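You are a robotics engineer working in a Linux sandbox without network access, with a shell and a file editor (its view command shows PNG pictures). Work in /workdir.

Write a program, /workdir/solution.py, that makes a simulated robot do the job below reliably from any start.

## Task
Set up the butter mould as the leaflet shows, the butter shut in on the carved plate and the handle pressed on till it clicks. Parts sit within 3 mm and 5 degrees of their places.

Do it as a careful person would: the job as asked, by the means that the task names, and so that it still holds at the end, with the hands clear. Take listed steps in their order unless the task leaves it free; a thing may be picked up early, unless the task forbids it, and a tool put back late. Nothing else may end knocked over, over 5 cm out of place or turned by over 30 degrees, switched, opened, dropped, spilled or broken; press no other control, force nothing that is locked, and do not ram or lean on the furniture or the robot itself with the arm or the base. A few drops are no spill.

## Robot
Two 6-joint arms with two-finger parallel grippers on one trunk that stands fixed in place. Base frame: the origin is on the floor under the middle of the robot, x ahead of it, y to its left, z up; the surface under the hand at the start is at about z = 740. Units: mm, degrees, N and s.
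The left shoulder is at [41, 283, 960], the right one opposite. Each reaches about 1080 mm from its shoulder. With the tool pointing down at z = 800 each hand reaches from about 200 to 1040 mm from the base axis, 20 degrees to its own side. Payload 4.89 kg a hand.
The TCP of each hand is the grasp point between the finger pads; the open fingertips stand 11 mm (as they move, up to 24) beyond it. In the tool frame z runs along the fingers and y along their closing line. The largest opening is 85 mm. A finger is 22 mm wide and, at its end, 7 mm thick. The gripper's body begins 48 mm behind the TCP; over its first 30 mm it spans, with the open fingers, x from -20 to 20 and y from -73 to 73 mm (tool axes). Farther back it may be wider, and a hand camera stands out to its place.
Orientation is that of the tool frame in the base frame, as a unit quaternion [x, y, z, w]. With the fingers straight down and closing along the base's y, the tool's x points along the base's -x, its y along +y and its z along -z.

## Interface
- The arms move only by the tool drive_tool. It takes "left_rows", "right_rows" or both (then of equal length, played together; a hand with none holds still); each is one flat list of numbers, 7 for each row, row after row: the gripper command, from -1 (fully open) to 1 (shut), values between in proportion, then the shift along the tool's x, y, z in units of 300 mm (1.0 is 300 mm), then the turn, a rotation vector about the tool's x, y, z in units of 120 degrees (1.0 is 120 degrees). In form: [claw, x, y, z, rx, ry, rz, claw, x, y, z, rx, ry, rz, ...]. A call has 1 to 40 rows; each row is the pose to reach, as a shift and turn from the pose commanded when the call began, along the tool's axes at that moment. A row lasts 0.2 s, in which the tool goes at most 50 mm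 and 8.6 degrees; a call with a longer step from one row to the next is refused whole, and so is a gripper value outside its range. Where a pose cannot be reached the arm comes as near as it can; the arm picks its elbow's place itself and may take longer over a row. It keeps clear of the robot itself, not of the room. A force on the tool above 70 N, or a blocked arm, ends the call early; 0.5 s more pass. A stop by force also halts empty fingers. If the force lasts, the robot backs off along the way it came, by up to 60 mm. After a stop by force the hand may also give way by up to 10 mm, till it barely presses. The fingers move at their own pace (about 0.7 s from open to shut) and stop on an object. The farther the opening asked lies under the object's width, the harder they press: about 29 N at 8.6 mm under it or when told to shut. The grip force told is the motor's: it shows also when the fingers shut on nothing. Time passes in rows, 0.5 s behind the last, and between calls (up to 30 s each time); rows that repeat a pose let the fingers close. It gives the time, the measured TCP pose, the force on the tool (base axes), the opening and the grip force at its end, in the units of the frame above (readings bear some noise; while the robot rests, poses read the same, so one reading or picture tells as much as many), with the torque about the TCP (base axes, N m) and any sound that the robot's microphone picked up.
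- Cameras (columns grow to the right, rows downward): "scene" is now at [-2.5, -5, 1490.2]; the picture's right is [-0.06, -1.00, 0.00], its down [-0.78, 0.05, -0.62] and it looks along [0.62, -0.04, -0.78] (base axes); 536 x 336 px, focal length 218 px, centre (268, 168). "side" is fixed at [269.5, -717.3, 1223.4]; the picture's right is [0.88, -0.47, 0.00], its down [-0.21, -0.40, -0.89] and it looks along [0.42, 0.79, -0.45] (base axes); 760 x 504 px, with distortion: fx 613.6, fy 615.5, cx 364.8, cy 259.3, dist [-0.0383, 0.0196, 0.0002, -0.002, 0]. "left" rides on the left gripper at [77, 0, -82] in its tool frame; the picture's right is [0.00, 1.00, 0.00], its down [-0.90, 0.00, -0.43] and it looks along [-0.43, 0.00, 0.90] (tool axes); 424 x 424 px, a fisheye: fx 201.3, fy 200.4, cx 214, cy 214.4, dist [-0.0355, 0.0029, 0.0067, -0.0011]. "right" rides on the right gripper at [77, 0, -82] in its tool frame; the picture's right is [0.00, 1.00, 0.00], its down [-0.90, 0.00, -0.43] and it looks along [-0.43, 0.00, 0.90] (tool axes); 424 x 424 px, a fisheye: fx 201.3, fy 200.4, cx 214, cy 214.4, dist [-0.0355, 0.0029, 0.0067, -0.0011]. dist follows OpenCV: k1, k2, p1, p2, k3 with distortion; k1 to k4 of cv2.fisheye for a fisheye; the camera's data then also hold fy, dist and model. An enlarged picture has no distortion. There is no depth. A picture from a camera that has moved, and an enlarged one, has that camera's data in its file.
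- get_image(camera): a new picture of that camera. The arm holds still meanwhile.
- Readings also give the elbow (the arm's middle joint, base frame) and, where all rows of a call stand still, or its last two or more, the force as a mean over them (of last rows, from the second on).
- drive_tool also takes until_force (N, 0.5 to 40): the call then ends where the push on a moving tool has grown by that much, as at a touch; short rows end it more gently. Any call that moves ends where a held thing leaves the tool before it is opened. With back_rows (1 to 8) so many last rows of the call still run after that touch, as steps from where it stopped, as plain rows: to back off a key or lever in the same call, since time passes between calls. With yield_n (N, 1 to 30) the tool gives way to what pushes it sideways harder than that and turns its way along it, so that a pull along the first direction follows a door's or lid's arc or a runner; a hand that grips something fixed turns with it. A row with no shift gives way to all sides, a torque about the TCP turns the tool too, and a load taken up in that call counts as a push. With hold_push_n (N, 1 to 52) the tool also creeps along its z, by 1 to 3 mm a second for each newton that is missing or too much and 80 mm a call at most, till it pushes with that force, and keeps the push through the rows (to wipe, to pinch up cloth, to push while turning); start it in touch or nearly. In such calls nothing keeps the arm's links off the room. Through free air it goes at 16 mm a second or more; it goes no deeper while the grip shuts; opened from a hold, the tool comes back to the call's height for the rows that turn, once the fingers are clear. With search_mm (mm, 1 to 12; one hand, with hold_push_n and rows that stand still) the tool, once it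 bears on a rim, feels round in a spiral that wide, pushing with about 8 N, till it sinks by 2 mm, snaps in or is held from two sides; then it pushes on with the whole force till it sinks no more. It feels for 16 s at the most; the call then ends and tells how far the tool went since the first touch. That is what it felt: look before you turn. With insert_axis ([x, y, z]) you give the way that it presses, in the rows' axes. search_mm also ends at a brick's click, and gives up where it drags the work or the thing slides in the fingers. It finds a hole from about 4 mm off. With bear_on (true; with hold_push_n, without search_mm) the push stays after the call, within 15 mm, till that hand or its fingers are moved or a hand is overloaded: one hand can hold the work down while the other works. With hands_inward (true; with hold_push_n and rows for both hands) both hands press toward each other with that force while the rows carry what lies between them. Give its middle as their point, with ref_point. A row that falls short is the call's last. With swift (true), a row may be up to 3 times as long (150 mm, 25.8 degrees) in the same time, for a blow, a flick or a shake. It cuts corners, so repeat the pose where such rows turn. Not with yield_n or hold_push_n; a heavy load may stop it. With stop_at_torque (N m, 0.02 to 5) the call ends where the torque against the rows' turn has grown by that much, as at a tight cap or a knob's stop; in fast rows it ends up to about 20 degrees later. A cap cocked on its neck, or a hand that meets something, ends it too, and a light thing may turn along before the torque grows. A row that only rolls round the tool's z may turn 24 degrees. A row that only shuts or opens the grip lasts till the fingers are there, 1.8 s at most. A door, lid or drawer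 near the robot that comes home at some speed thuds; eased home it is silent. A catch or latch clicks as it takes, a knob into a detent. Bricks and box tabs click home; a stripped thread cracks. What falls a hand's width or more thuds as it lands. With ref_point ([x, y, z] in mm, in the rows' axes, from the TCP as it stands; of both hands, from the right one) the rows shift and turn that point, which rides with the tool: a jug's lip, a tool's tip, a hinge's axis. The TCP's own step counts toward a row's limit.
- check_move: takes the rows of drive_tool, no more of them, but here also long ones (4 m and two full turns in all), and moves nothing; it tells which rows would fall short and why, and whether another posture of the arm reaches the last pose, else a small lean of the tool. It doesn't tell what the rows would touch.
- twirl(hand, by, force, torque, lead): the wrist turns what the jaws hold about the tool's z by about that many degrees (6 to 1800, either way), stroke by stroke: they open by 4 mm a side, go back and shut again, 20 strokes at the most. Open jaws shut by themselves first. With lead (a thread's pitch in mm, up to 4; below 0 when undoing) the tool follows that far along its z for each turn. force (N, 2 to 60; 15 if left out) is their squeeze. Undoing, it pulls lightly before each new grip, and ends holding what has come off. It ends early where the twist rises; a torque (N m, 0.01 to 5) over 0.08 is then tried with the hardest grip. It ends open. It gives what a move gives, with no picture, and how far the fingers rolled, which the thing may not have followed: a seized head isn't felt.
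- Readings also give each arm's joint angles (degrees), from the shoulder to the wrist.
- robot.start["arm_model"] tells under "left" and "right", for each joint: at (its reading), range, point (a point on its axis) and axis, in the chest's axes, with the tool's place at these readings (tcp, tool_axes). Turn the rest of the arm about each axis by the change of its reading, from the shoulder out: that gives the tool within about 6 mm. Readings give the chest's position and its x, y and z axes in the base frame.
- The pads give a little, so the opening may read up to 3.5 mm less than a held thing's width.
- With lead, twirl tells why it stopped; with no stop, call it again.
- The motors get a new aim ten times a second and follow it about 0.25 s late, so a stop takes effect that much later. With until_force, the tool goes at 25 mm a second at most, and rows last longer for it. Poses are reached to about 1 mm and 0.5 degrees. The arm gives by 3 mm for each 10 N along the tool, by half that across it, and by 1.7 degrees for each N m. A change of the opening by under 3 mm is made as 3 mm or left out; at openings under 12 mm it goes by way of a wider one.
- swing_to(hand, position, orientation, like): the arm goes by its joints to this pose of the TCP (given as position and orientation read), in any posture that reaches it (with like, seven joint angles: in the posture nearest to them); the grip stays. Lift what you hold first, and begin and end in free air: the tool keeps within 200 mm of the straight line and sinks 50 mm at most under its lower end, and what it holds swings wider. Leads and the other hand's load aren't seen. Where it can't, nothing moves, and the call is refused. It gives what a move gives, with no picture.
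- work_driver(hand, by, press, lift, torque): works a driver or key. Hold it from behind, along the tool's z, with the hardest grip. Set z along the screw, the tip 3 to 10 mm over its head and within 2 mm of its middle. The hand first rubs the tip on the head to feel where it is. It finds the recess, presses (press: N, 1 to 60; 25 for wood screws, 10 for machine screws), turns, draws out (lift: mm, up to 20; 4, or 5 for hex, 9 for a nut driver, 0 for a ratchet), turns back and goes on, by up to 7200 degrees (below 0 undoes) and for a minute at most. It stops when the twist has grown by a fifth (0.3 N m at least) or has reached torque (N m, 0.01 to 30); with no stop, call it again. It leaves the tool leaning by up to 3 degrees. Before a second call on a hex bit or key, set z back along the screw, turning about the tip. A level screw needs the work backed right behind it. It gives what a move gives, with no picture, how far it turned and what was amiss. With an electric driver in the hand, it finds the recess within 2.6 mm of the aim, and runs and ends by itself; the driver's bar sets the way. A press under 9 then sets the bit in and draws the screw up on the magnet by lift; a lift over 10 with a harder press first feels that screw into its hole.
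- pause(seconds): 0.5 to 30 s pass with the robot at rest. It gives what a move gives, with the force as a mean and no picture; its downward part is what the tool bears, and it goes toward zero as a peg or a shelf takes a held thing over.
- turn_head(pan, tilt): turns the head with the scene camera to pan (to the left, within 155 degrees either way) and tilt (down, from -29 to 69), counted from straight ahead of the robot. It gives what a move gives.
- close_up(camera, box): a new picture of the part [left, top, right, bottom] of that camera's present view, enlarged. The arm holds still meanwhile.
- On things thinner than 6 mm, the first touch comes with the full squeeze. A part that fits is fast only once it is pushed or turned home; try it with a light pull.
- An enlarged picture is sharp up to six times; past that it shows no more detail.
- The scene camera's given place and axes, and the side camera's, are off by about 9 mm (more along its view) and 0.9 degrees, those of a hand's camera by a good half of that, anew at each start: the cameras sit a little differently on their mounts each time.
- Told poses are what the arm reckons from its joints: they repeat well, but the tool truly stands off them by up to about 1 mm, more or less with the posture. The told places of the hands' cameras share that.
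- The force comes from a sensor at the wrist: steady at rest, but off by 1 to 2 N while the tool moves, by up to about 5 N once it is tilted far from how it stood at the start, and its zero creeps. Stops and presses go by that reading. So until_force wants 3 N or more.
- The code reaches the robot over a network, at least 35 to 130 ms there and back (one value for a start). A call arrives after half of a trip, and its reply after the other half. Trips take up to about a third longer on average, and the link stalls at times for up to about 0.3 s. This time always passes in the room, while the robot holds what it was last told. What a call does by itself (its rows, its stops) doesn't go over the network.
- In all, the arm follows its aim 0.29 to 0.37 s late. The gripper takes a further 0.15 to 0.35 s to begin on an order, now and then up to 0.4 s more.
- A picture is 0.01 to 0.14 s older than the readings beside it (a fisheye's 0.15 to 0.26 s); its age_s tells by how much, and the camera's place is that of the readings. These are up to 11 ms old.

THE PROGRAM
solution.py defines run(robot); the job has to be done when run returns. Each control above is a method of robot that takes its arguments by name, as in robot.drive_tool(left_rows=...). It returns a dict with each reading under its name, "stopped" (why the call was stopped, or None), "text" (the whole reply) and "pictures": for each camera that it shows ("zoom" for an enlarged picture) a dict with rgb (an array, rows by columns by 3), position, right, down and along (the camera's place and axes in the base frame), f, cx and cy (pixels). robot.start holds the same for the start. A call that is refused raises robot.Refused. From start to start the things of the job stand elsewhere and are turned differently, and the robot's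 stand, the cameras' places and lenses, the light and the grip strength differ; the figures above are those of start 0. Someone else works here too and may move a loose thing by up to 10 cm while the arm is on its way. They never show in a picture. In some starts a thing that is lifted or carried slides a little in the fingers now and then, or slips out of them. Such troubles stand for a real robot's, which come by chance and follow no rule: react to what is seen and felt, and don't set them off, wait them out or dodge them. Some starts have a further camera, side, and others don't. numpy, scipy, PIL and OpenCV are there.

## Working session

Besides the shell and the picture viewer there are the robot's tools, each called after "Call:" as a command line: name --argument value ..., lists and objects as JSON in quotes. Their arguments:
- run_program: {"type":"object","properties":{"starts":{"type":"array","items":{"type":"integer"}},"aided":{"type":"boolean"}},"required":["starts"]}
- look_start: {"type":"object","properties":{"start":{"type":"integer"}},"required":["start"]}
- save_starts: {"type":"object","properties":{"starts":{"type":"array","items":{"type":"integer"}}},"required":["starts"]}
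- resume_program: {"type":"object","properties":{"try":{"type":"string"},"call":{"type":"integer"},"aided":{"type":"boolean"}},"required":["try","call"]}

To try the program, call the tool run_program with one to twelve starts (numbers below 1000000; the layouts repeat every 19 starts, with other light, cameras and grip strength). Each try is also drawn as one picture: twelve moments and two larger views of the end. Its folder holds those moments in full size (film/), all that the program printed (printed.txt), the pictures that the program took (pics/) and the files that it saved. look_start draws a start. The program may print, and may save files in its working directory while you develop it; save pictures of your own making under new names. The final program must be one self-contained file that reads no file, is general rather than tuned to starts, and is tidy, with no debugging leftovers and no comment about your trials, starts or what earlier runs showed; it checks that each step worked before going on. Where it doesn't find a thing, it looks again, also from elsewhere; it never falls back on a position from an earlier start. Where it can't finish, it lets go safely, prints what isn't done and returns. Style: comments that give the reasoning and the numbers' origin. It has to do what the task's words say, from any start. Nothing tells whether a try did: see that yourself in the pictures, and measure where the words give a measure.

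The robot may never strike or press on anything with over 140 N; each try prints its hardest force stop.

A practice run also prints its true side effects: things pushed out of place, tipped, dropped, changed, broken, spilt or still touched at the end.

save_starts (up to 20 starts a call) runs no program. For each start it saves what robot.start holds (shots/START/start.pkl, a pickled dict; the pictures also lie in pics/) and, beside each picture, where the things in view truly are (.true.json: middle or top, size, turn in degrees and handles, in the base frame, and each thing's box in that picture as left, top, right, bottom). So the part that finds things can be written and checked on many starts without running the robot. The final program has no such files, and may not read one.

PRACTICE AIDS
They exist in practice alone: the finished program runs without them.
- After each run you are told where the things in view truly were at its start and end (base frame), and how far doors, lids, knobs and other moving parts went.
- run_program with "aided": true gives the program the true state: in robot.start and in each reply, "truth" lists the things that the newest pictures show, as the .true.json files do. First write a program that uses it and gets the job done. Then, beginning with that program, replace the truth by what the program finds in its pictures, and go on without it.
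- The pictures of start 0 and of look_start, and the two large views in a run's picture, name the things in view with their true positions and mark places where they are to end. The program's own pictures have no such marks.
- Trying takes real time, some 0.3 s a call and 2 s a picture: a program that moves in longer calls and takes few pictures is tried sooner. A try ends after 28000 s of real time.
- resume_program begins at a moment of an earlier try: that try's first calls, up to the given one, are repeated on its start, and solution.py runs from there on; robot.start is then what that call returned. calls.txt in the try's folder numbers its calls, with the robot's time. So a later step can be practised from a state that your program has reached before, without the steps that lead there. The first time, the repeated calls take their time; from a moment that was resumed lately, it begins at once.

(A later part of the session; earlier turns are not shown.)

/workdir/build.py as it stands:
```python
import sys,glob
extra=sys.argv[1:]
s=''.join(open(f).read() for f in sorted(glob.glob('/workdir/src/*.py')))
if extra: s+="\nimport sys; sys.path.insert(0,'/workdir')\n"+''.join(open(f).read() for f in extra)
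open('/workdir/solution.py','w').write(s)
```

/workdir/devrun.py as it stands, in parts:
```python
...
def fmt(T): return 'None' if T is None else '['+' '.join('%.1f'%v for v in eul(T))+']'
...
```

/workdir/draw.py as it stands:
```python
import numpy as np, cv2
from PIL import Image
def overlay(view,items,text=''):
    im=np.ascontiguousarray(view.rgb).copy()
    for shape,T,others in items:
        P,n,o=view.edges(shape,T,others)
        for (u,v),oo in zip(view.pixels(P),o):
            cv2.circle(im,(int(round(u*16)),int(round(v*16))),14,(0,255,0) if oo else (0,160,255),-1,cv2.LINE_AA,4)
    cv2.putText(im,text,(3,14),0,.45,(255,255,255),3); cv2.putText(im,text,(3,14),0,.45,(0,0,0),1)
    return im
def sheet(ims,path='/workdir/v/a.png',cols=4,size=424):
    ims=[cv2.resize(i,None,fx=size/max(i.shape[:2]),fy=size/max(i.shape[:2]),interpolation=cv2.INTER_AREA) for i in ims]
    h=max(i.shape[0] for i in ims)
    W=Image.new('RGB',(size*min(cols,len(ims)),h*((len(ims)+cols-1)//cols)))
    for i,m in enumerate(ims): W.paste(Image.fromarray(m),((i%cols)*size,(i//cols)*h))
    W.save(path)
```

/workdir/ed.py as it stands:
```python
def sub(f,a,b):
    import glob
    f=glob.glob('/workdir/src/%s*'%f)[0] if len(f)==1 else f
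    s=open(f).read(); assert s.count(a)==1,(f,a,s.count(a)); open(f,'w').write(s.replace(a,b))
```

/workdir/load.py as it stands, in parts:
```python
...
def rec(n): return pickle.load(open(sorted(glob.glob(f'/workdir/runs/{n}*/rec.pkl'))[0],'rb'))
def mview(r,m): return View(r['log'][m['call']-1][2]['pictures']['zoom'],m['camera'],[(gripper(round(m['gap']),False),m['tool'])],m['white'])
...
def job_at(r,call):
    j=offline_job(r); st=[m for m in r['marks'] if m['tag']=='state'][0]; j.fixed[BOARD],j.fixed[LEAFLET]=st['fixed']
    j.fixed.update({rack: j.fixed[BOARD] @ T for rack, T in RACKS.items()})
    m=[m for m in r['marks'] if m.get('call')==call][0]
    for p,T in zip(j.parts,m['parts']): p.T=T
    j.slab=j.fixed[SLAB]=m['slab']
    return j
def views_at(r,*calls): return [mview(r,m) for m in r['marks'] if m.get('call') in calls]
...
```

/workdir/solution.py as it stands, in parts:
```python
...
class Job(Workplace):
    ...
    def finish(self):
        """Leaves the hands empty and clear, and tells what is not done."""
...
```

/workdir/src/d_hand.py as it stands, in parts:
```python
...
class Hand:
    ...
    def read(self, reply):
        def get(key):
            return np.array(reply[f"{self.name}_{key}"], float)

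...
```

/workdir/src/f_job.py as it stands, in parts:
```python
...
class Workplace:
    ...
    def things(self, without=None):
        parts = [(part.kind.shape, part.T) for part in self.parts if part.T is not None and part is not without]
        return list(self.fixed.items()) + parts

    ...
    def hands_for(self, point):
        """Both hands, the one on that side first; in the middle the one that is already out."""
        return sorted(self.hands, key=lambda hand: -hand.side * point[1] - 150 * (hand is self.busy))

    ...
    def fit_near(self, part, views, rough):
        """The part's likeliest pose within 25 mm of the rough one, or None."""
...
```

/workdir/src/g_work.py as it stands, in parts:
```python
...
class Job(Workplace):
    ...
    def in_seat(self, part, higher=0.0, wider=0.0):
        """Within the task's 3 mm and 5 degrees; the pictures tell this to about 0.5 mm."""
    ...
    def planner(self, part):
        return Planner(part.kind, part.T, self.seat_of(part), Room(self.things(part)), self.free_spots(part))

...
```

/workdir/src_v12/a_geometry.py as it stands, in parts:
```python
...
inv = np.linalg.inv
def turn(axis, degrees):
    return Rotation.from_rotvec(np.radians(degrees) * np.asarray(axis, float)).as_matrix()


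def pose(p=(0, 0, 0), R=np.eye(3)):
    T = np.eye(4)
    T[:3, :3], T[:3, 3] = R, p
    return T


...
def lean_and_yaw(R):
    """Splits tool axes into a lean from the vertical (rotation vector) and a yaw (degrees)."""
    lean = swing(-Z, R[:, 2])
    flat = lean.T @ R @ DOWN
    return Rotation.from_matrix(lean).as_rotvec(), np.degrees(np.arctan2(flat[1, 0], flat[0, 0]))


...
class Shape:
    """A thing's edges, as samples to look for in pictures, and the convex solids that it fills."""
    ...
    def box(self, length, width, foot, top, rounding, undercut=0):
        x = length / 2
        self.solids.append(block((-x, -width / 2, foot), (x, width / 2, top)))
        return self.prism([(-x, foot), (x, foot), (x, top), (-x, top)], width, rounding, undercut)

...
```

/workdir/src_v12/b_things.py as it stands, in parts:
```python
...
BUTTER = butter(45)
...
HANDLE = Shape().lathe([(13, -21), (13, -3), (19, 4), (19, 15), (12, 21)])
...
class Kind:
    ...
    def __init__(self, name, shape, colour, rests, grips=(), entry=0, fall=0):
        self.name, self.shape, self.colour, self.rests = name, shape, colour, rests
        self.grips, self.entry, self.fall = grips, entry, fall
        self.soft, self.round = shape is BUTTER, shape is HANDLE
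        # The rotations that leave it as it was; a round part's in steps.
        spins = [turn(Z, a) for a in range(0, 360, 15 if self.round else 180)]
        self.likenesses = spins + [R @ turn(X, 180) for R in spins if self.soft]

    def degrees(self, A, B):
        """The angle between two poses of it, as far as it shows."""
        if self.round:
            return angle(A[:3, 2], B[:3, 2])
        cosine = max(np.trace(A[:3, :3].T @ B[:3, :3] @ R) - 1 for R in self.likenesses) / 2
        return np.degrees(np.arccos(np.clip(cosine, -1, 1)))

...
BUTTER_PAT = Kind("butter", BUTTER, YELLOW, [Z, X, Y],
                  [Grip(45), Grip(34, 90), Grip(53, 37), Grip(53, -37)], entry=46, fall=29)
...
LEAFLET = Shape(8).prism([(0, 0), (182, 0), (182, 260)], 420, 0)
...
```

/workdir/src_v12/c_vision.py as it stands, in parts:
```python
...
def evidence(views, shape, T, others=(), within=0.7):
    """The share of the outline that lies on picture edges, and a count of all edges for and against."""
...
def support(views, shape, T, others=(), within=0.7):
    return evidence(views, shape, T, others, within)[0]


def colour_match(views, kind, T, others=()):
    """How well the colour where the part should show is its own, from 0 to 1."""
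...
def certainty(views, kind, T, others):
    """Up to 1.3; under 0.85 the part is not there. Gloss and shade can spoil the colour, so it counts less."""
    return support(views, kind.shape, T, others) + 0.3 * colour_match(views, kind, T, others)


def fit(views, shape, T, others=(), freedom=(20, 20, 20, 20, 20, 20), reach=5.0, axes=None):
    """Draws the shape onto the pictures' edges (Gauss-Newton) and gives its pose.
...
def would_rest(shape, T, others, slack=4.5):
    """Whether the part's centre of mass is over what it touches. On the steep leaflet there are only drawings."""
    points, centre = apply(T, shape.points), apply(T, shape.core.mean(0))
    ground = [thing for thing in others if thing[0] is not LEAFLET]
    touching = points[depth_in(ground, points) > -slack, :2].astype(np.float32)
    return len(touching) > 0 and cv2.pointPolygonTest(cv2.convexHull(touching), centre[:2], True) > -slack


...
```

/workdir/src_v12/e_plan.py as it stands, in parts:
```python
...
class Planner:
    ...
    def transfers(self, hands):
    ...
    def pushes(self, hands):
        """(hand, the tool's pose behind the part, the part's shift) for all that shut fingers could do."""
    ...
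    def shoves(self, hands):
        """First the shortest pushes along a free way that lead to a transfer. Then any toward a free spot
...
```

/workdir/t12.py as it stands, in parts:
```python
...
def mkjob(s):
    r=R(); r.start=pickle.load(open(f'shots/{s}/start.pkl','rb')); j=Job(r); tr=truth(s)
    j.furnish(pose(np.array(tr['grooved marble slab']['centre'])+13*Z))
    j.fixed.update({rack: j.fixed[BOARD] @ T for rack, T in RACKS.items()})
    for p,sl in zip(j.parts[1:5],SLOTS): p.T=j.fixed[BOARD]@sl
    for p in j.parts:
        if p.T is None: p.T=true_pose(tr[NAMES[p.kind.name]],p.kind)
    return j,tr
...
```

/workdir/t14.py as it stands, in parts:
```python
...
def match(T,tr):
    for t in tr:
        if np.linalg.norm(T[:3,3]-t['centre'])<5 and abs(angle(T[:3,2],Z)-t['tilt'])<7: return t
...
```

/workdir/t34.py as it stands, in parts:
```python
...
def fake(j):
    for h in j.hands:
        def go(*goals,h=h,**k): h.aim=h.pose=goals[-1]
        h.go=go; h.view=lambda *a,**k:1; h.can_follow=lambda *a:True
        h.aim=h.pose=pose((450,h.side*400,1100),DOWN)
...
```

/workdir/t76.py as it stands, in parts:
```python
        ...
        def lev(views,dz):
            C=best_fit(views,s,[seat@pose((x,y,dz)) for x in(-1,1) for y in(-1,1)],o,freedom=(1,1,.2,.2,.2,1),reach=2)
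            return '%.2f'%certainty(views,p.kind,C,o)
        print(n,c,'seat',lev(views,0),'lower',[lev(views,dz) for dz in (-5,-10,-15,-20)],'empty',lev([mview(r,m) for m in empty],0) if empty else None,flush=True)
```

```bash
cd /workdir && cat > t78.py <<'EOF'
import sys,warnings; warnings.simplefilter('ignore')
sys.argv=['x','0','0']; exec(open('t34.py').read().split("if __name__=='__main__':\n    rng")[0])
j,tr=mkjob(5); fake(j)
t=tr.get('butter mould leaflet'); print(t)
if t: j.fixed[LEAFLET]=pose((t['centre'][0]-96,t['centre'][1],740),turn(Z,t['yaw']+90))
for p in j.parts[:5]: p.T=j.slab@p.seat; p.done=True
p=j.parts[5]; p.T=pose((948,-132,764.5),Rotation.from_euler('xyz',(28.2,0,89.4),degrees=True).as_matrix()); print(fmt(p.T))
BUTTER_PAT.grips=BUTTER_PAT.grips[:2]
for t in itertools.islice(j.planner(p).transfers(j.hands),5): print(t.hand.name,t.to_seat,t.roll,t.width,fmt(t.pick),fmt(t.held))
for h,s,d in j.planner(p).pushes(j.hands_for(p.T[:3,3])):
    l,y=lean_and_yaw(s[:3,:3]); print('push',h.name,(s[:3,3]+24*s[:3,2]).round(),np.degrees(l).round(),round(y),d.round())
for h,s,d in itertools.islice(j.planner(p).shoves(j.hands_for(p.T[:3,3])),6):
    l,y=lean_and_yaw(s[:3,:3]); print('shove',h.name,(s[:3,3]+24*s[:3,2]).round(),np.degrees(l).round(),round(y),d.round())
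EOF
python3 t78.py
```

```text
None
[948.0 -132.0 764.5 28.2 0.0 89.4]
push right [902. -85. 762.] [ 0. -0.  0.] -46 [ 14. -14.   0.]
push right [902. -85. 762.] [ 0. -0.  0.] 44 [ 14. -14.   0.]
push right [ 904. -132.  762.] [ 0. -0.  0.] -1 [20. -0.  0.]
push left [949. -70. 762.] [  0. -35.   0.] 89 [ -0. -20.   0.]
push left [949. -68. 762.] [  0. -35.   0.] -1 [ -0. -20.   0.]
push right [909. -92. 762.] [  0. -35.   0.] -46 [ 14. -14.   0.]
push right [ 910. -132.  762.] [  0. -35.   0.] -1 [20. -0.  0.]
```

```bash
cd /workdir && cat > t79.py <<'EOF'
exec(open('load.py').read())
r=rec('069_start3064')
for calls in ((231,233,235),(242,244,246)):
    j=job_at(r,calls[0]); views=views_at(r,*calls); p=j.parts[5]; o=j.things(p)
    for e in ([775.9,-133.8,768.4,1.0,-1.5,-55.3],[776.7,-132.8,774.6,-103.9,0.2,124.2],[776.5,-133.2,769.5,-176.3,-0.7,-55.8]):
        T=pose(e[:3],Rotation.from_euler('xyz',e[3:],degrees=True).as_matrix())
        for w,h in ((45,17),(43.5,17),(42,17),(45,16),(43.5,17.5)):
            s=Shape().box(89,w,-h,h,2.8)
            U=fit(views,s,T,o,reach=3); ev=evidence(views,s,U,o)
            print(w,h,fmt(U),'%.2f %.0f'%ev,[would_rest(s,U,o,k) for k in (4.5,3,2,1.5)])
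        print()
EOF
python3 t79.py
```

```text
45 17 [775.6 -133.7 767.7 -0.0 -0.4 -55.9] 0.61 77 [True, True, True, True]
43.5 17 [775.8 -133.7 769.1 3.5 -0.2 -55.8] 0.93 187 [True, True, True, True]
42 17 [775.6 -134.0 769.9 2.8 0.7 -55.4] 0.89 137 [True, True, True, True]
45 16 [775.7 -133.8 768.6 0.2 -0.3 -55.9] 0.64 89 [True, True, True, True]
43.5 17.5 [775.7 -133.7 768.5 2.9 -0.2 -55.8] 0.96 172 [True, True, True, True]

45 17 [776.8 -132.8 774.6 -103.9 0.2 124.2] 0.72 82 [True, True, True, True]
43.5 17 [776.7 -132.8 775.3 -104.5 0.2 124.2] 0.67 86 [True, True, True, True]
42 17 [776.4 -132.9 776.0 -104.1 0.2 124.2] 0.62 60 [True, True, True, False]
45 16 [776.5 -132.7 776.8 -103.9 0.4 124.2] 0.53 34 [True, True, True, True]
43.5 17.5 [776.6 -132.9 774.1 -103.4 0.3 124.1] 0.73 89 [True, True, True, True]

45 17 [776.5 -133.3 769.5 -176.4 0.1 -55.8] 0.68 79 [True, True, True, True]
43.5 17 [775.8 -133.7 769.1 -176.5 -0.2 -55.8] 0.93 187 [True, True, True, True]
42 17 [775.7 -133.9 769.9 -177.0 0.8 -55.4] 0.90 135 [True, True, True, True]
45 16 [776.3 -133.3 770.1 -177.2 -0.4 -55.8] 0.70 92 [True, True, True, True]
43.5 17.5 [775.7 -133.7 768.5 -177.1 -0.2 -55.8] 0.95 172 [True, True, True, True]

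45 17 [775.5 -133.7 768.4 0.2 -1.6 -55.7] 0.60 61 [True, True, True, True]
43.5 17 [775.8 -133.8 768.8 4.3 -0.2 -55.8] 0.97 196 [True, True, True, True]
42 17 [775.4 -134.1 770.4 2.0 0.1 -55.8] 0.88 162 [True, True, True, True]
45 16 [775.6 -133.9 768.2 0.4 -0.2 -55.9] 0.59 91 [True, True, True, True]
43.5 17.5 [775.7 -133.8 768.2 3.2 -0.1 -55.8] 0.97 178 [True, True, True, True]

45 17 [776.8 -132.8 775.0 -103.8 0.6 124.2] 0.73 80 [True, True, True, True]
43.5 17 [776.9 -132.8 775.9 -104.8 0.6 124.2] 0.68 81 [True, True, True, True]
42 17 [776.8 -132.6 776.1 -104.7 1.2 123.9] 0.66 69 [True, True, True, False]
45 16 [776.4 -132.8 777.1 -103.0 1.2 124.4] 0.59 39 [True, True, True, True]
43.5 17.5 [776.7 -133.0 774.5 -103.3 0.5 124.2] 0.74 87 [True, True, True, True]

45 17 [776.6 -133.4 769.6 -176.3 0.3 -55.8] 0.67 93 [True, True, True, True]
43.5 17 [775.8 -133.8 768.8 -175.7 -0.2 -55.8] 0.97 196 [True, True, True, True]
42 17 [775.6 -134.1 770.0 -178.2 0.6 -55.6] 0.88 156 [True, True, True, True]
45 16 [776.4 -133.4 770.1 -176.8 0.0 -55.9] 0.70 103 [True, True, True, True]
43.5 17.5 [775.7 -133.8 768.2 -176.8 -0.2 -55.8] 0.96 179 [True, True, True, True]
```

```bash
cd /workdir && cat > t80.py <<'EOF'
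exec(open('load.py').read())
r=rec('069_start3064')
for calls in ((231,233,235),(242,244,246),(238,)):
    j=job_at(r,calls[0]); views=views_at(r,*calls); p=j.parts[5]; o=j.things(p)
    for e in ([775.9,-133.8,768.4,1.0,-1.5,-55.3],[776.7,-132.8,774.6,-103.9,0.2,124.2],[776.5,-133.2,769.5,-176.3,-0.7,-55.8]):
        T=pose(e[:3],Rotation.from_euler('xyz',e[3:],degrees=True).as_matrix())
        for w in (45,44.3):
            s=Shape().box(89,w,-17,17,2.8)
            U=fit(views,s,T,o,reach=3,freedom=(20,)*6 if len(calls)>1 else (2,2,1,1,1,1.5))
            print(w,fmt(U),['%.2f %.0f'%evidence(views,s,U,o,k) for k in (0.7,1.0,1.3)])
    print()
# undented: first inspects
for n,c in (('069_start3030',181),('069_start3031',183),('069_start3033',206),('069_start3035',183),('069_start3045',185)):
    r=rec(n); j=job_at(r,c); views=views_at(r,c-4,c-2,c); p=j.parts[5]; o=j.things(p)
    for w in (45,44.3):
        s=Shape().box(89,w,-17,17,2.8); U=fit(views,s,p.T,o,reach=3)
        print(n,w,fmt(U),['%.2f %.0f'%evidence(views,s,U,o,k) for k in (0.7,1.0,1.3)])
EOF
python3 t80.py
```

```text
45 [775.6 -133.7 767.7 -0.0 -0.4 -55.9] ['0.61 77', '0.72 116', '0.78 142']
44.3 [775.6 -133.7 768.4 1.6 -0.5 -55.9] ['0.72 114', '0.80 155', '0.89 184']
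45 [776.8 -132.8 774.6 -103.9 0.2 124.2] ['0.72 82', '0.77 97', '0.74 99']
44.3 [776.8 -132.8 775.0 -104.3 0.2 124.2] ['0.72 83', '0.77 100', '0.75 101']
45 [776.5 -133.3 769.5 -176.4 0.1 -55.8] ['0.68 79', '0.69 112', '0.70 140']
44.3 [776.2 -133.4 769.4 -176.4 -0.2 -55.8] ['0.69 98', '0.79 150', '0.92 186']

45 [775.5 -133.7 768.4 0.2 -1.6 -55.7] ['0.60 61', '0.70 107', '0.78 139']
44.3 [775.6 -133.8 768.2 1.8 -0.7 -55.9] ['0.71 114', '0.82 155', '0.83 185']
45 [776.8 -132.8 775.0 -103.8 0.6 124.2] ['0.73 80', '0.76 98', '0.77 103']
44.3 [776.9 -132.8 775.5 -104.4 0.6 124.3] ['0.70 80', '0.72 102', '0.75 112']
45 [776.6 -133.4 769.6 -176.3 0.3 -55.8] ['0.67 93', '0.69 114', '0.70 135']
44.3 [776.3 -133.5 769.5 -176.1 0.1 -55.8] ['0.69 105', '0.73 143', '0.87 175']

45 [776.4 -134.3 767.8 0.5 -1.4 -55.8] ['0.61 28', '0.79 42', '0.99 52']
44.3 [776.1 -134.5 767.7 0.7 -1.4 -55.9] ['0.93 56', '0.97 64', '0.99 68']
45 [776.0 -131.9 775.6 -103.9 0.2 124.1] ['0.43 -3', '0.41 -4', '0.42 -14']
44.3 [776.0 -132.0 775.9 -103.9 0.0 124.1] ['0.38 -7', '0.39 -5', '0.42 -16']
45 [776.3 -133.0 769.4 -176.7 -0.7 -55.8] ['0.56 19', '0.59 23', '0.62 29']
44.3 [776.1 -133.3 769.2 -176.7 -0.6 -55.8] ['0.57 20', '0.61 35', '0.88 47']

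069_start3030 45 [567.2 -169.6 769.1 0.2 0.1 7.3] ['1.00 206', '1.00 229', '1.00 240']
069_start3030 44.3 [567.0 -169.7 769.5 -0.6 0.1 7.1] ['0.99 178', '1.00 210', '1.00 223']
069_start3031 45 [637.3 -155.5 768.7 -0.4 -0.2 -79.3] ['1.00 226', '1.00 238', '1.00 243']
069_start3031 44.3 [637.1 -155.6 769.3 -1.4 -0.1 -79.2] ['0.98 191', '1.00 219', '1.00 233']
069_start3033 45 [730.7 -136.5 770.1 1.0 -0.1 -168.2] ['1.00 227', '1.00 241', '1.00 250']
069_start3033 44.3 [730.6 -136.3 770.4 -1.5 -0.2 -167.9] ['0.89 170', '1.00 202', '1.00 218']
069_start3035 45 [713.4 -164.6 769.4 0.3 -0.0 -120.4] ['1.00 249', '1.00 258', '1.00 262']
069_start3035 44.3 [713.2 -164.4 769.5 0.3 -0.0 -120.5] ['0.99 192', '1.00 225', '1.00 241']
069_start3045 45 [947.7 -131.4 763.9 25.2 -0.1 89.2] ['1.00 75', '1.00 83', '1.00 87']
069_start3045 44.3 [947.4 -131.8 765.1 24.9 -0.6 89.2] ['0.91 69', '0.98 80', '1.00 87']
```

```bash
cd /workdir && grep -n "certainty(\|evidence(\|support(" src/*.py | cut -c1-170; sed -e "s/return '%.2f'%certainty(views,p.kind,C,o)/return '%.2f'%(support(views,s,C,o,1.3)+0.3*colour_match(views,p.kind,C,o))/" -e "s/for dz in (-5,-10,-15,-20)/for dz in (-20,-29)/" t76.py > t81.py; (python3 t81.py 0 > /tmp/a0.txt 2>&1 &) ; python3 t81.py 1 > /tmp/a1.txt 2>&1; sleep 8; cat /tmp/a0.txt /tmp/a1.txt
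```

```text
src/c_vision.py:218:def evidence(views, shape, T, others=(), within=0.7):
src/c_vision.py:229:def support(views, shape, T, others=(), within=0.7):
src/c_vision.py:230:    return evidence(views, shape, T, others, within)[0]
src/c_vision.py:243:def certainty(views, kind, T, others):
src/c_vision.py:245:    return support(views, kind.shape, T, others) + 0.3 * colour_match(views, kind, T, others)
src/c_vision.py:270:               key=lambda T: evidence(views, shape, T, others)[1])
src/c_vision.py:434:        (share, count), colour = evidence(near, shape, T, others), colour_match(near, kind, T, others)
src/f_job.py:111:                    for x in (0, -40, 40)), key=lambda T: support(views, SLAB, T, within=3))
src/f_job.py:112:        if support(views, SLAB, slab, within=3) < 0.5:
src/f_job.py:126:        if support(views, SLAB, slab) < 0.8:
src/f_job.py:145:        self.slab_seen = support(views, SLAB, slab, others) > self.slab_proof
src/f_job.py:163:        if support(views, SLAB, slab, others) > 0.4:
src/f_job.py:184:        if support(views, BOARD, T, within=2.5) > 0.35:
src/f_job.py:222:        if certainty(near, kind, T, others) > max(0.95, certainty(near, kind, part.T, others) + 0.1):
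src/f_job.py:244:            if certainty(views, kind, T, others) >= 0.85:
src/f_job.py:248:        if certainty(views, kind, T, others) >= 1.1 and not sticks_in(kind.shape, T, others):
src/f_job.py:259:        if T is None or certainty(views, kind, T, others) < 0.85:
src/g_work.py:68:        if certainty(views, kind, T, others) < 0.85:
src/g_work.py:102:        T = max(fits, key=lambda T: evidence(views, shape, T, others)[1] + 60 * colour_match(views, kind, T, others)
src/g_work.py:104:        if support(views, shape, T, others) < 0.45:
src/g_work.py:267:                if support(views, shape, part.T, others) < 0.4 or not self.in_seat(part):
047_start1001 211 seat 1.29 lower ['0.68', '0.78'] empty 0.77
047_start1005 211 seat 1.22 lower ['0.68', '0.73'] empty 0.60
058_start1003 212 seat 1.20 lower ['0.84', '0.69'] empty 0.69
058_start2079 212 seat 1.21 lower ['0.71', '0.76'] empty 0.75
058_start2079 220 seat 1.20 lower ['0.43', '0.77'] empty 0.76
058_start2079 229 seat 1.23 lower ['0.57', '0.77'] empty 0.76
058_start2154 337 seat 1.27 lower ['0.66', '0.74'] empty 0.66
059_start2058 297 seat 1.28 lower ['0.76', '0.73'] empty 0.74
059_start2065 234 seat 1.06 lower ['0.81', '0.80'] empty 0.54
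059_start2187 257 seat 1.27 lower ['0.71', '0.75'] empty 0.77
060_start2032 210 seat 1.28 lower ['0.80', '0.72'] empty 0.72
060_start2120 210 seat 1.19 lower ['0.79', '0.72'] empty 0.67
060_start2165 210 seat 1.15 lower ['0.76', '0.72'] empty 0.73
065_start2165 210 seat 1.09 lower ['0.42', '0.74'] empty 0.66
065_start3003 212 seat 1.15 lower ['0.75', '0.78'] empty 0.63
065_start3014 235 seat 1.26 lower ['0.76', '0.75'] empty 0.70
068_start3022 212 seat 1.20 lower ['0.70', '0.64'] empty 0.52
068_start3022 231 seat 1.18 lower ['0.78', '0.71'] empty 0.53
068_start3029 212 seat 1.28 lower ['0.42', '0.75'] empty 0.62
047_start1002 211 seat 1.26 lower ['0.77', '0.75'] empty 0.58
047_start1004 288 seat 1.29 lower ['0.91', '0.74'] empty 0.81
047_start1006 233 seat 1.07 lower ['0.62', '0.64'] empty 0.65
058_start2021 258 seat 1.29 lower ['0.78', '0.82'] empty 0.50
058_start2104 211 seat 1.13 lower ['0.40', '0.75'] empty 0.68
059_start2059 212 seat 1.28 lower ['0.77', '0.72'] empty 0.68
059_start2138 211 seat 1.15 lower ['0.65', '0.75'] empty 0.72
059_start2190 258 seat 1.20 lower ['0.54', '0.75'] empty 0.71
060_start2103 211 seat 1.29 lower ['0.70', '0.71'] empty 0.83
060_start2122 234 seat 1.23 lower ['0.40', '0.71'] empty 0.72
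060_start2195 260 seat 1.25 lower ['0.72', '0.78'] empty 0.66
065_start3001 210 seat 1.26 lower ['0.56', '0.62'] empty 0.70
065_start3013 235 seat 1.28 lower ['0.83', '0.74'] empty 0.71
065_start3016 211 seat 1.28 lower ['0.76', '0.74'] empty 0.73
068_start3026 287 seat 1.11 lower ['0.77', '0.62'] empty 0.68
```

```bash
cd /workdir && PYTHONPATH=. python3 - <<'EOF'
from ed import sub
sub('b','''        self.soft, self.round = shape is BUTTER, shape is HANDLE
''','''        self.soft, self.round = shape is BUTTER, shape is HANDLE
        # How far its edges may show from the model's; a fall can squash the butter by 1.5 mm.
        self.within = 1.3 if self.soft else 0.7
''')
sub('c','''    return support(views, kind.shape, T, others) + 0.3 * colour_match(views, kind, T, others)
''','''    return support(views, kind.shape, T, others, kind.within) + 0.3 * colour_match(views, kind, T, others)
''')
sub('c','''        (share, count), colour = evidence(near, shape, T, others), colour_match(near, kind, T, others)
''','''        (share, count), colour = evidence(near, shape, T, others, kind.within), colour_match(near, kind, T, others)
''')
sub('f','''            if certainty(views, kind, T, others) >= 0.85:
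                return T
''','''            # The edges of an empty mould alone could give 0.85.
            if certainty(views, kind, T, others) >= 1:
                return T
''')
EOF
cat > t82.py <<'EOF'
exec(open('load.py').read())
import re
# every logged butter inspect, redone offline with fit_near
runs=[d.split('/')[1] for d in sorted(glob.glob('runs/0[3456]*/rec.pkl'))]
runs=[n for n in runs if n[:3] in ('037','038','039','058','059','060','068','069')]
for n in runs[int(sys.argv[1])::2]:
    r=rec(n); ms=[m for m in r['marks'] if m.get('call') and m['tag'].endswith('inspect')]; prev=0
    for l in open(f'runs/{n}/log.txt'):
        g=re.match(r'\s*(\d+)\s+\d+ inspect (.*?) (True|False) (\S*\[[^\]]*\])?',l)
        if not g: continue
        c=int(g[1]); grp=[m for m in ms if max(prev,c-9)<m['call']<=c]; prev=c
        if g[2]!='butter' or len(grp)<2: continue
        j=job_at(r,grp[0]['call']); p=j.parts[5]; seat=j.slab@p.seat; rough=p.T
        for q in j.parts[:5]: q.done=True
        views=[mview(r,m) for m in grp]; p.T=None; t=time.process_time(); T=j.fit_near(p,views,rough); p.T=T
        new='None' if T is None else ('seat'+fmt(inv(seat)@T)+str(j.in_seat(p)) if np.linalg.norm((T-seat)[:2,3])<25 else fmt(T))+' %.2f'%certainty(views,p.kind,T,j.things(p))
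        print(n[:13],c,g[3],g[4],'->',new,'%.0fs'%(time.process_time()-t),flush=True)
EOF
(python3 t82.py 0 > /tmp/a0.txt 2>&1 &) ; python3 t82.py 1 > /tmp/a1.txt 2>&1; sleep 30; cat /tmp/a0.txt /tmp/a1.txt
```

```text
037_start80 205 True [608.0 -106.9 764.1 23.1 0.4 -74.2] -> [608.0 -106.9 764.1 23.1 0.4 -74.2] 1.27 0s
037_start80 230 True [613.8 -108.0 764.6 -154.8 0.3 -79.9] -> [613.8 -108.0 764.6 -154.8 0.3 -79.9] 1.27 0s
037_start80 258 True seat[0.3 2.6 0.2 179.8 -1.0 179.6] -> seat[0.8 -0.2 -0.0 -0.0 0.0 0.1]True 1.25 0s
037_start83 209 True [491.7 -208.9 757.2 0.3 0.1 94.1] -> [491.7 -208.9 757.2 0.3 0.1 94.1] 1.29 0s
037_start83 235 True seat[-1.7 -4.4 -0.4 0.8 -0.0 179.8] -> seat[-1.4 -1.0 -0.1 -0.1 -0.0 -0.4]True 1.11 0s
037_start85 205 True [568.5 -169.2 770.3 0.1 0.0 -172.5] -> [568.5 -169.2 770.3 0.1 0.0 -172.5] 1.28 0s
037_start85 230 True [571.4 -161.2 770.4 -0.7 0.0 11.1] -> [571.4 -161.2 770.4 -0.7 0.0 11.1] 1.29 0s
037_start85 257 True seat[-2.1 0.3 -0.2 1.2 0.7 0.1] -> seat[-2.3 -0.8 -0.1 -0.0 -0.0 -0.7]True 1.16 0s
038_start81 183 True [948.0 -132.0 764.3 28.4 -0.2 89.2] -> [948.1 -132.0 764.2 28.4 -0.3 89.3] 1.28 0s
038_start81 211 True [532.6 -138.1 756.6 -1.0 -0.0 -0.8] -> [532.6 -138.1 756.6 -1.0 -0.0 -0.8] 1.28 0s
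038_start81 238 True seat[-2.1 0.5 -0.1 -0.8 0.1 -180.0] -> seat[-1.5 0.3 0.2 0.1 -0.0 0.1]True 1.28 0s
038_start84 184 True [828.2 -103.9 769.7 -0.1 0.0 52.9] -> [828.2 -103.9 769.7 -0.1 0.0 52.9] 1.27 0s
038_start84 211 True seat[-0.3 0.2 -0.3 0.5 1.0 0.0] -> seat[-0.3 -0.1 -0.0 0.0 -0.0 0.2]True 1.24 0s
038_start90 206 True [712.0 -163.7 769.4 0.2 -0.1 -120.0] -> [712.0 -163.7 769.4 0.2 -0.1 -120.0] 1.29 0s
038_start90 233 True seat[-2.1 0.8 -5.2 85.8 0.3 -0.3] -> seat[-2.2 -1.0 -0.0 0.0 0.0 -0.2]True 1.21 0s
038_start90 242 True seat[-2.1 0.5 -4.7 84.9 0.6 -0.4] -> seat[-1.8 0.7 -4.7 84.9 0.6 -0.4]True 1.27 0s
038_start90 251 True seat[-2.1 -0.4 0.0 -174.8 -0.2 0.1] -> seat[-2.0 0.6 -5.1 86.2 0.9 -0.6]True 1.28 0s
039_start100 271 True [948.8 -132.9 764.9 28.3 -0.0 89.4] -> [948.8 -132.9 764.9 28.3 -0.0 89.4] 1.27 0s
039_start100 299 True [534.0 -137.2 757.1 179.2 -0.1 0.4] -> [534.0 -137.2 757.1 179.2 -0.1 0.4] 1.28 0s
039_start100 322 True [534.6 -136.5 757.2 0.3 -0.1 0.7] -> [534.6 -136.5 757.2 0.3 -0.1 0.7] 1.28 0s
039_start100 349 True seat[-2.0 -1.8 -0.6 0.7 0.3 -0.1] -> seat[-1.6 -0.8 0.1 0.0 0.1 0.0]True 1.21 0s
039_start109 182 True [713.1 -163.7 769.9 -0.3 -0.2 59.8] -> [713.1 -163.7 769.9 -0.3 -0.2 59.8] 1.30 0s
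039_start109 209 True seat[-0.5 0.4 -0.1 0.8 -0.9 0.2] -> seat[-0.1 0.2 0.0 0.1 0.0 -0.0]True 1.28 0s
039_start97 183 True [834.3 -91.6 769.5 0.1 -0.1 14.0] -> [834.3 -91.6 769.5 0.1 -0.1 14.0] 1.28 0s
039_start97 210 True seat[0.3 0.9 -0.1 -2.4 -0.6 -0.4] -> seat[-0.3 1.3 -0.1 -0.0 -0.0 -0.4]True 1.29 0s
058_start1003 184 True [616.6 -296.1 768.9 -0.6 0.2 51.4] -> [616.6 -296.1 768.9 -0.6 0.2 51.4] 1.28 0s
058_start1003 212 True seat[1.2 -0.4 0.7 3.4 0.8 0.6] -> seat[1.1 -1.4 0.1 -0.0 0.0 1.0]True 1.20 1s
058_start2079 184 True [828.5 -104.6 768.8 0.2 -0.0 52.8] -> [828.5 -104.6 768.8 0.2 -0.0 52.8] 1.27 0s
058_start2079 212 True seat[-3.9 -0.0 4.9 2.5 4.4 -1.1] -> seat[-1.9 -0.2 0.0 0.0 0.0 -0.8]True 1.21 1s
058_start2079 220 True seat[-4.0 0.1 6.3 0.9 2.0 -1.1] -> seat[-1.8 -0.1 0.0 0.0 0.0 -0.8]True 1.20 1s
058_start2079 229 True seat[-3.2 -0.2 3.3 3.6 -0.2 -0.4] -> seat[-1.9 -0.2 -0.0 -0.0 0.0 -0.9]True 1.23 1s
058_start2154 259 True [491.7 -208.7 757.2 0.5 -0.2 94.0] -> [491.7 -208.7 757.2 0.5 -0.2 94.0] 1.28 0s
058_start2154 271 False None -> None 12s
058_start2154 284 True [456.5 -268.3 756.7 0.0 0.2 93.7] -> [456.5 -268.3 756.7 0.0 0.2 93.7] 1.28 0s
058_start2154 309 True [477.6 -244.4 757.2 0.4 -0.1 101.0] -> [477.6 -244.4 757.2 0.4 -0.1 101.0] 1.28 0s
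058_start2154 337 True seat[-2.0 -2.0 -0.1 -1.0 -0.1 0.2] -> seat[-2.0 0.9 0.1 0.1 0.0 0.2]True 1.27 1s
059_start2058 269 True [714.8 -133.6 768.6 -0.6 0.0 90.1] -> [714.8 -133.6 768.6 -0.6 0.0 90.1] 1.29 0s
059_start2058 297 True seat[0.6 0.5 -0.3 0.3 0.4 0.0] -> seat[1.1 0.2 -0.0 0.0 0.0 -0.1]True 1.28 1s
059_start2065 206 True [787.8 -167.7 768.8 0.1 0.1 27.8] -> [787.8 -167.7 768.8 0.1 0.1 27.8] 1.30 0s
059_start2065 234 True seat[2.4 -2.0 -0.7 -1.1 -0.5 0.2] -> seat[-0.7 0.8 -0.1 -0.0 -0.0 -0.2]True 1.06 1s
059_start2187 206 True [834.0 -92.5 769.1 -0.3 0.1 13.9] -> [834.0 -92.5 769.1 -0.3 0.1 13.9] 1.29 0s
059_start2187 229 True [834.0 -92.5 769.1 -0.8 0.1 13.7] -> [834.0 -92.5 769.1 -0.8 0.1 13.7] 1.29 0s
059_start2187 257 True seat[1.2 2.3 -0.3 0.4 0.1 0.0] -> seat[1.0 -0.6 -0.0 0.0 0.0 0.2]True 1.27 1s
060_start2032 182 True [583.0 -69.0 757.6 0.0 0.1 31.0] -> [583.0 -69.0 757.6 0.0 0.1 31.0] 1.29 0s
060_start2032 210 True seat[-0.3 2.5 -0.1 1.3 -2.0 1.1] -> seat[1.0 -0.7 -0.2 -0.0 -0.0 -0.0]True 1.28 0s
060_start2120 183 True [730.1 -100.0 769.3 -0.2 -0.1 170.1] -> [730.1 -100.0 769.3 -0.2 -0.1 170.1] 1.28 0s
060_start2120 210 True seat[0.5 -1.1 -5.2 83.0 0.0 -0.1] -> seat[0.7 -1.5 -0.1 -0.0 -0.0 0.1]True 1.19 1s
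060_start2165 182 True [584.4 -69.4 757.9 -0.2 -0.1 30.8] -> [584.4 -69.4 757.9 -0.2 -0.1 30.8] 1.30 0s
060_start2165 210 True seat[1.7 0.3 -0.4 1.1 -0.2 0.3] -> seat[1.7 -1.4 -0.2 -0.1 -0.0 0.5]True 1.15 0s
068_start3022 184 True [656.2 -331.0 769.7 -0.9 0.2 10.7] -> [656.2 -331.0 769.7 -0.9 0.2 10.7] 1.29 0s
068_start3022 212 True seat[1.7 0.9 8.4 179.3 -12.3 1.0] -> seat[-0.2 -1.1 -0.1 -0.0 0.0 -0.9]True 1.20 1s
068_start3022 231 True seat[2.2 0.7 8.5 179.7 -11.3 0.6] -> seat[-0.0 -1.6 -0.2 -0.0 0.0 0.1]True 1.18 1s
068_start3022 269 True seat[3.8 0.6 7.6 -0.4 -5.5 0.5] -> seat[3.6 0.8 7.8 -0.4 -5.4 0.5]True 1.23 7s
068_start3029 184 True [828.4 -104.8 769.6 0.3 0.0 -127.1] -> [828.4 -104.8 769.6 0.3 0.0 -127.1] 1.27 0s
068_start3029 212 True seat[-0.2 0.4 -0.4 -0.9 -0.4 -179.9] -> seat[-0.3 0.4 0.1 0.1 0.0 0.2]True 1.28 0s
069_start3031 183 True [637.3 -155.5 768.7 -0.4 -0.2 -79.3] -> [637.3 -155.5 768.7 -0.4 -0.2 -79.3] 1.30 0s
069_start3031 211 True seat[0.7 -0.5 0.0 0.0 -0.0 0.1] -> seat[0.8 -0.8 -0.1 0.0 -0.0 0.1]True 1.26 0s
069_start3035 183 True [713.4 -164.6 769.4 0.3 -0.0 -120.4] -> [713.4 -164.6 769.4 0.3 -0.0 -120.4] 1.30 0s
069_start3035 211 True seat[1.4 -0.7 -0.2 -0.1 -0.0 -0.1] -> seat[0.0 0.5 2.3 1.3 0.0 -179.9]True 1.26 1s
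069_start3064 205 True [948.7 -132.8 765.1 27.9 -0.1 89.4] -> [948.7 -132.8 765.1 27.9 -0.1 89.4] 1.26 0s
069_start3064 235 True [776.7 -132.8 774.6 -103.9 0.2 124.2] -> [775.5 -133.7 768.3 -179.9 -0.8 -55.8] 1.08 7s
069_start3064 246 True [776.5 -133.2 769.5 -176.3 -0.7 -55.8] -> [776.0 -133.4 769.1 179.0 1.1 124.4] 1.12 8s
069_start3064 277 True seat[1.2 -0.7 -0.1 0.0 0.0 0.3] -> seat[0.0 0.1 0.7 176.1 -0.9 179.5]True 1.18 1s
037_start82 206 True [715.3 -134.9 769.5 -0.5 0.4 89.8] -> [715.3 -134.9 769.5 -0.5 0.4 89.8] 1.29 0s
037_start82 231 True [739.9 -75.1 789.3 -89.7 -21.1 87.7] -> [739.9 -75.1 789.3 -89.7 -21.1 87.7] 1.30 0s
037_start82 252 True [483.8 -179.9 784.9 -106.8 -89.9 -166.2] -> [483.8 -179.9 784.9 -108.1 -89.9 -164.9] 1.21 0s
037_start82 279 True seat[1.8 2.2 -0.5 -179.6 -0.1 179.9] -> seat[1.6 -1.2 -0.0 0.1 0.0 -0.1]True 1.26 1s
037_start84 208 True [828.0 -104.1 770.0 -0.3 -0.0 52.9] -> [828.0 -104.1 770.0 -0.3 -0.0 52.9] 1.27 0s
037_start84 234 True seat[-7.4 -14.9 45.2 179.1 0.1 -4.3] -> seat[-6.9 -14.2 46.2 179.1 0.1 -4.4]False 1.29 0s
037_start84 261 True seat[-2.2 0.4 -0.6 -179.4 0.6 0.6] -> seat[-1.7 -0.3 0.1 0.0 -0.0 -0.3]True 1.20 1s
037_start87 206 True [729.9 -100.1 769.4 -0.2 -0.0 170.2] -> [729.9 -100.1 769.4 -0.2 -0.0 170.2] 1.29 0s
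037_start87 231 True [690.0 -91.0 774.7 -89.9 0.1 -4.2] -> [690.0 -91.0 774.7 -89.9 0.1 -4.2] 1.28 0s
037_start87 251 True [615.8 -149.9 796.7 71.4 89.8 161.5] -> [615.8 -149.9 796.7 71.4 89.8 161.5] 1.23 0s
037_start87 278 True seat[-1.7 1.9 -0.7 179.7 -0.3 -180.0] -> seat[-1.0 -1.0 0.0 0.0 0.0 0.3]True 1.16 1s
038_start83 184 True [491.9 -208.8 757.0 0.3 -0.0 94.0] -> [491.9 -208.8 757.0 0.3 -0.0 94.0] 1.29 0s
038_start83 211 True seat[0.3 2.3 -0.6 0.0 -0.0 -0.0] -> seat[0.5 -0.5 -0.1 -0.0 -0.0 0.1]True 1.29 1s
038_start89 182 True [787.9 -169.0 769.6 -0.1 0.2 27.9] -> [787.9 -169.0 769.6 -0.1 0.2 27.9] 1.30 0s
038_start89 209 True seat[0.7 0.1 -0.5 0.8 -0.2 -0.3] -> seat[1.0 0.6 -0.1 0.0 0.0 0.5]True 1.28 1s
038_start94 182 True [583.4 -69.8 757.5 -0.8 -0.0 30.8] -> [583.4 -69.8 757.5 -0.8 -0.0 30.8] 1.30 0s
038_start94 209 True seat[0.3 -1.5 -0.0 0.2 -0.1 -0.9] -> seat[0.2 1.1 0.0 -0.0 -0.0 0.1]True 1.26 1s
039_start103 184 True [828.1 -104.0 769.0 0.2 -0.0 52.8] -> [828.1 -104.0 769.0 0.2 -0.0 52.8] 1.28 0s
039_start103 211 True seat[1.1 1.7 -0.4 1.0 0.1 -0.5] -> seat[1.5 1.8 -0.2 0.0 -0.0 -0.3]True 1.28 1s
039_start113 205 True [583.9 -68.8 758.5 -0.2 0.0 30.9] -> [583.9 -68.8 758.5 -0.2 0.0 30.9] 1.30 0s
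039_start113 232 True seat[-0.3 2.0 -0.6 -0.3 0.2 0.1] -> seat[-0.4 -1.0 -0.1 0.1 -0.0 0.2]True 1.28 0s
039_start98 210 True [637.8 -159.6 757.4 -0.2 -0.5 -75.9] -> [637.8 -159.6 757.4 -0.2 -0.5 -75.9] 1.29 0s
039_start98 237 True seat[-1.1 -1.6 -1.2 -3.6 0.4 179.7] -> seat[-1.1 -0.4 -0.2 -0.0 -0.0 -0.5]True 1.18 0s
058_start2021 206 True [492.5 -209.4 758.0 -0.3 -0.1 94.0] -> [492.5 -209.4 758.0 -0.3 -0.1 94.0] 1.29 0s
058_start2021 231 True [426.1 -177.6 757.9 -0.3 0.2 118.6] -> [426.1 -177.6 757.9 -0.3 0.2 118.6] 1.30 0s
058_start2021 258 True seat[0.7 2.3 -0.2 0.0 -0.1 0.1] -> seat[0.8 -0.6 -0.0 0.1 -0.0 0.2]True 1.29 1s
058_start2104 183 True [712.6 -164.2 769.0 -0.3 0.2 59.6] -> [712.6 -164.2 769.0 -0.3 0.2 59.6] 1.30 0s
058_start2104 211 True seat[-2.0 -2.3 -1.3 -1.4 0.3 -0.3] -> seat[0.4 0.9 0.0 0.1 -0.0 -0.0]True 1.13 1s
059_start2059 184 True [492.0 -208.8 757.6 0.7 0.0 94.0] -> [492.0 -208.8 757.6 0.7 0.0 94.0] 1.29 0s
059_start2059 212 True seat[1.5 -2.4 -0.6 -1.4 0.1 0.1] -> seat[1.6 0.5 -0.1 0.0 0.0 -0.0]True 1.28 1s
059_start2138 183 True [636.9 -154.9 769.0 -0.3 0.1 -79.2] -> [636.9 -154.9 769.0 -0.3 0.1 -79.2] 1.29 0s
059_start2138 211 True seat[-2.2 0.4 0.1 -2.9 0.2 179.9] -> seat[-1.6 -0.3 -0.1 0.0 -0.0 -0.3]True 1.15 0s
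059_start2190 183 True [948.4 -132.1 765.8 27.8 -0.0 89.2] -> [948.4 -132.1 765.8 27.8 -0.0 89.2] 1.29 0s
059_start2190 208 True [949.5 -132.0 765.3 -154.3 -0.3 89.1] -> [949.5 -132.0 765.3 -154.3 -0.3 89.1] 1.29 0s
059_start2190 230 True [534.4 -136.6 757.9 -179.9 -0.0 2.6] -> [534.4 -136.6 757.9 -179.9 -0.0 2.6] 1.28 3s
059_start2190 258 True seat[-0.2 0.3 0.7 173.8 -0.3 0.0] -> seat[0.8 1.0 -0.0 -0.0 0.0 0.0]True 1.20 1s
060_start2103 183 True [788.0 -168.1 769.2 -0.0 0.4 28.0] -> [788.0 -168.1 769.2 -0.0 0.4 28.0] 1.30 0s
060_start2103 211 True seat[-2.0 0.1 -0.0 1.9 0.2 0.1] -> seat[-2.2 -0.2 -0.0 0.0 -0.0 0.1]True 1.29 1s
060_start2122 183 True [787.6 -167.9 769.9 0.1 -0.2 -152.1] -> [787.6 -167.9 769.9 0.1 -0.2 -152.1] 1.30 0s
060_start2122 194 False None -> None 3s
060_start2122 206 True [758.2 -246.0 769.9 0.0 -0.2 -157.2] -> [758.2 -246.0 769.9 0.0 -0.2 -157.2] 1.29 0s
060_start2122 234 True seat[0.4 -1.2 -1.1 -3.7 -0.4 179.9] -> seat[0.1 1.3 -0.1 -0.1 0.0 0.0]True 1.23 0s
060_start2195 183 True [636.9 -155.3 769.2 -0.6 -0.4 -79.4] -> [636.9 -155.3 769.2 -0.6 -0.4 -79.4] 1.30 0s
060_start2195 206 True [639.4 -154.9 769.0 -0.3 -0.8 -80.8] -> [639.4 -154.9 769.0 -0.3 -0.8 -80.8] 1.30 0s
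060_start2195 218 False None -> None 3s
060_start2195 232 True [697.4 -79.5 769.0 178.6 -0.4 -82.2] -> [697.4 -79.5 769.0 178.6 -0.4 -82.2] 1.29 0s
060_start2195 260 True seat[-0.4 -2.1 -0.7 178.9 -0.9 179.1] -> seat[0.1 0.7 -0.0 -0.0 0.0 -0.4]True 1.25 1s
068_start3026 205 True [947.1 -132.8 763.6 28.4 0.6 89.4] -> [948.3 -132.9 762.7 28.1 0.6 89.5] 1.19 0s
068_start3026 232 True [949.1 -138.5 763.0 -153.1 0.1 90.6] -> [949.1 -138.5 763.0 -153.1 0.1 90.6] 1.28 0s
068_start3026 259 True [531.9 -139.7 756.2 -1.8 0.7 0.3] -> [531.9 -139.7 756.2 -1.8 0.7 0.3] 1.16 0s
068_start3026 287 True seat[2.2 4.3 1.1 0.2 0.1 -179.9] -> seat[1.2 1.3 0.0 -0.1 0.0 0.1]True 1.11 1s
069_start3030 181 True [567.2 -169.6 769.1 0.2 0.1 7.3] -> [567.2 -169.6 769.1 0.2 0.1 7.3] 1.27 0s
069_start3030 209 True seat[-1.6 -1.0 0.1 0.0 -0.0 0.1] -> seat[-1.7 -1.2 0.0 0.0 -0.0 0.1]True 1.09 1s
069_start3033 206 True [730.7 -136.5 770.1 1.0 -0.1 -168.2] -> [730.7 -136.5 770.1 1.0 -0.1 -168.2] 1.29 0s
069_start3033 234 True seat[-1.0 0.7 -0.2 0.0 -0.0 0.4] -> seat[-0.8 0.3 -0.1 0.0 -0.0 0.4]True 1.15 1s
069_start3045 185 True [947.9 -131.7 764.8 28.3 -0.2 89.3] -> [947.9 -131.7 764.8 28.3 -0.2 89.3] 1.26 0s
069_start3045 214 True [531.5 -131.4 757.3 -179.9 0.3 -2.8] -> [531.5 -131.4 757.3 -179.9 0.3 -2.8] 1.27 0s
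069_start3045 242 True seat[-1.1 -1.7 -0.8 0.0 -0.0 -0.1] -> seat[-1.0 -1.8 0.1 0.0 -0.0 -0.1]True 1.19 1s
```

```bash
cd /workdir && PYTHONPATH=. python3 - <<'EOF'
from ed import sub
sub('g','''        print(f"Stopping, as {trouble}.")
    job.finish()''','''        print(f"Stopping, as {trouble}.")
    finally:
        job.finish()''')
EOF
python3 build.py && python3 -c "import ast;ast.parse(open('solution.py').read())" && awk 'length>120{print FILENAME": "FNR}' solution.py; python3 -m pyflakes solution.py 2>&1 | head; grep -n "harness\|devrun\|open(" solution.py; rm -rf src_v13; cp -r src src_v13; cp solution.py final_v13.py; wc -l solution.py; python3 -c "print([(s,s%19) for s in range(3100,3120)])"
```

```text
python3.13: No module named pyflakes
1907 solution.py
[(3100, 3), (3101, 4), (3102, 5), (3103, 6), (3104, 7), (3105, 8), (3106, 9), (3107, 10), (3108, 11), (3109, 12), (3110, 13), (3111, 14), (3112, 15), (3113, 16), (3114, 17), (3115, 18), (3116, 0), (3117, 1), (3118, 2), (3119, 3)]
```

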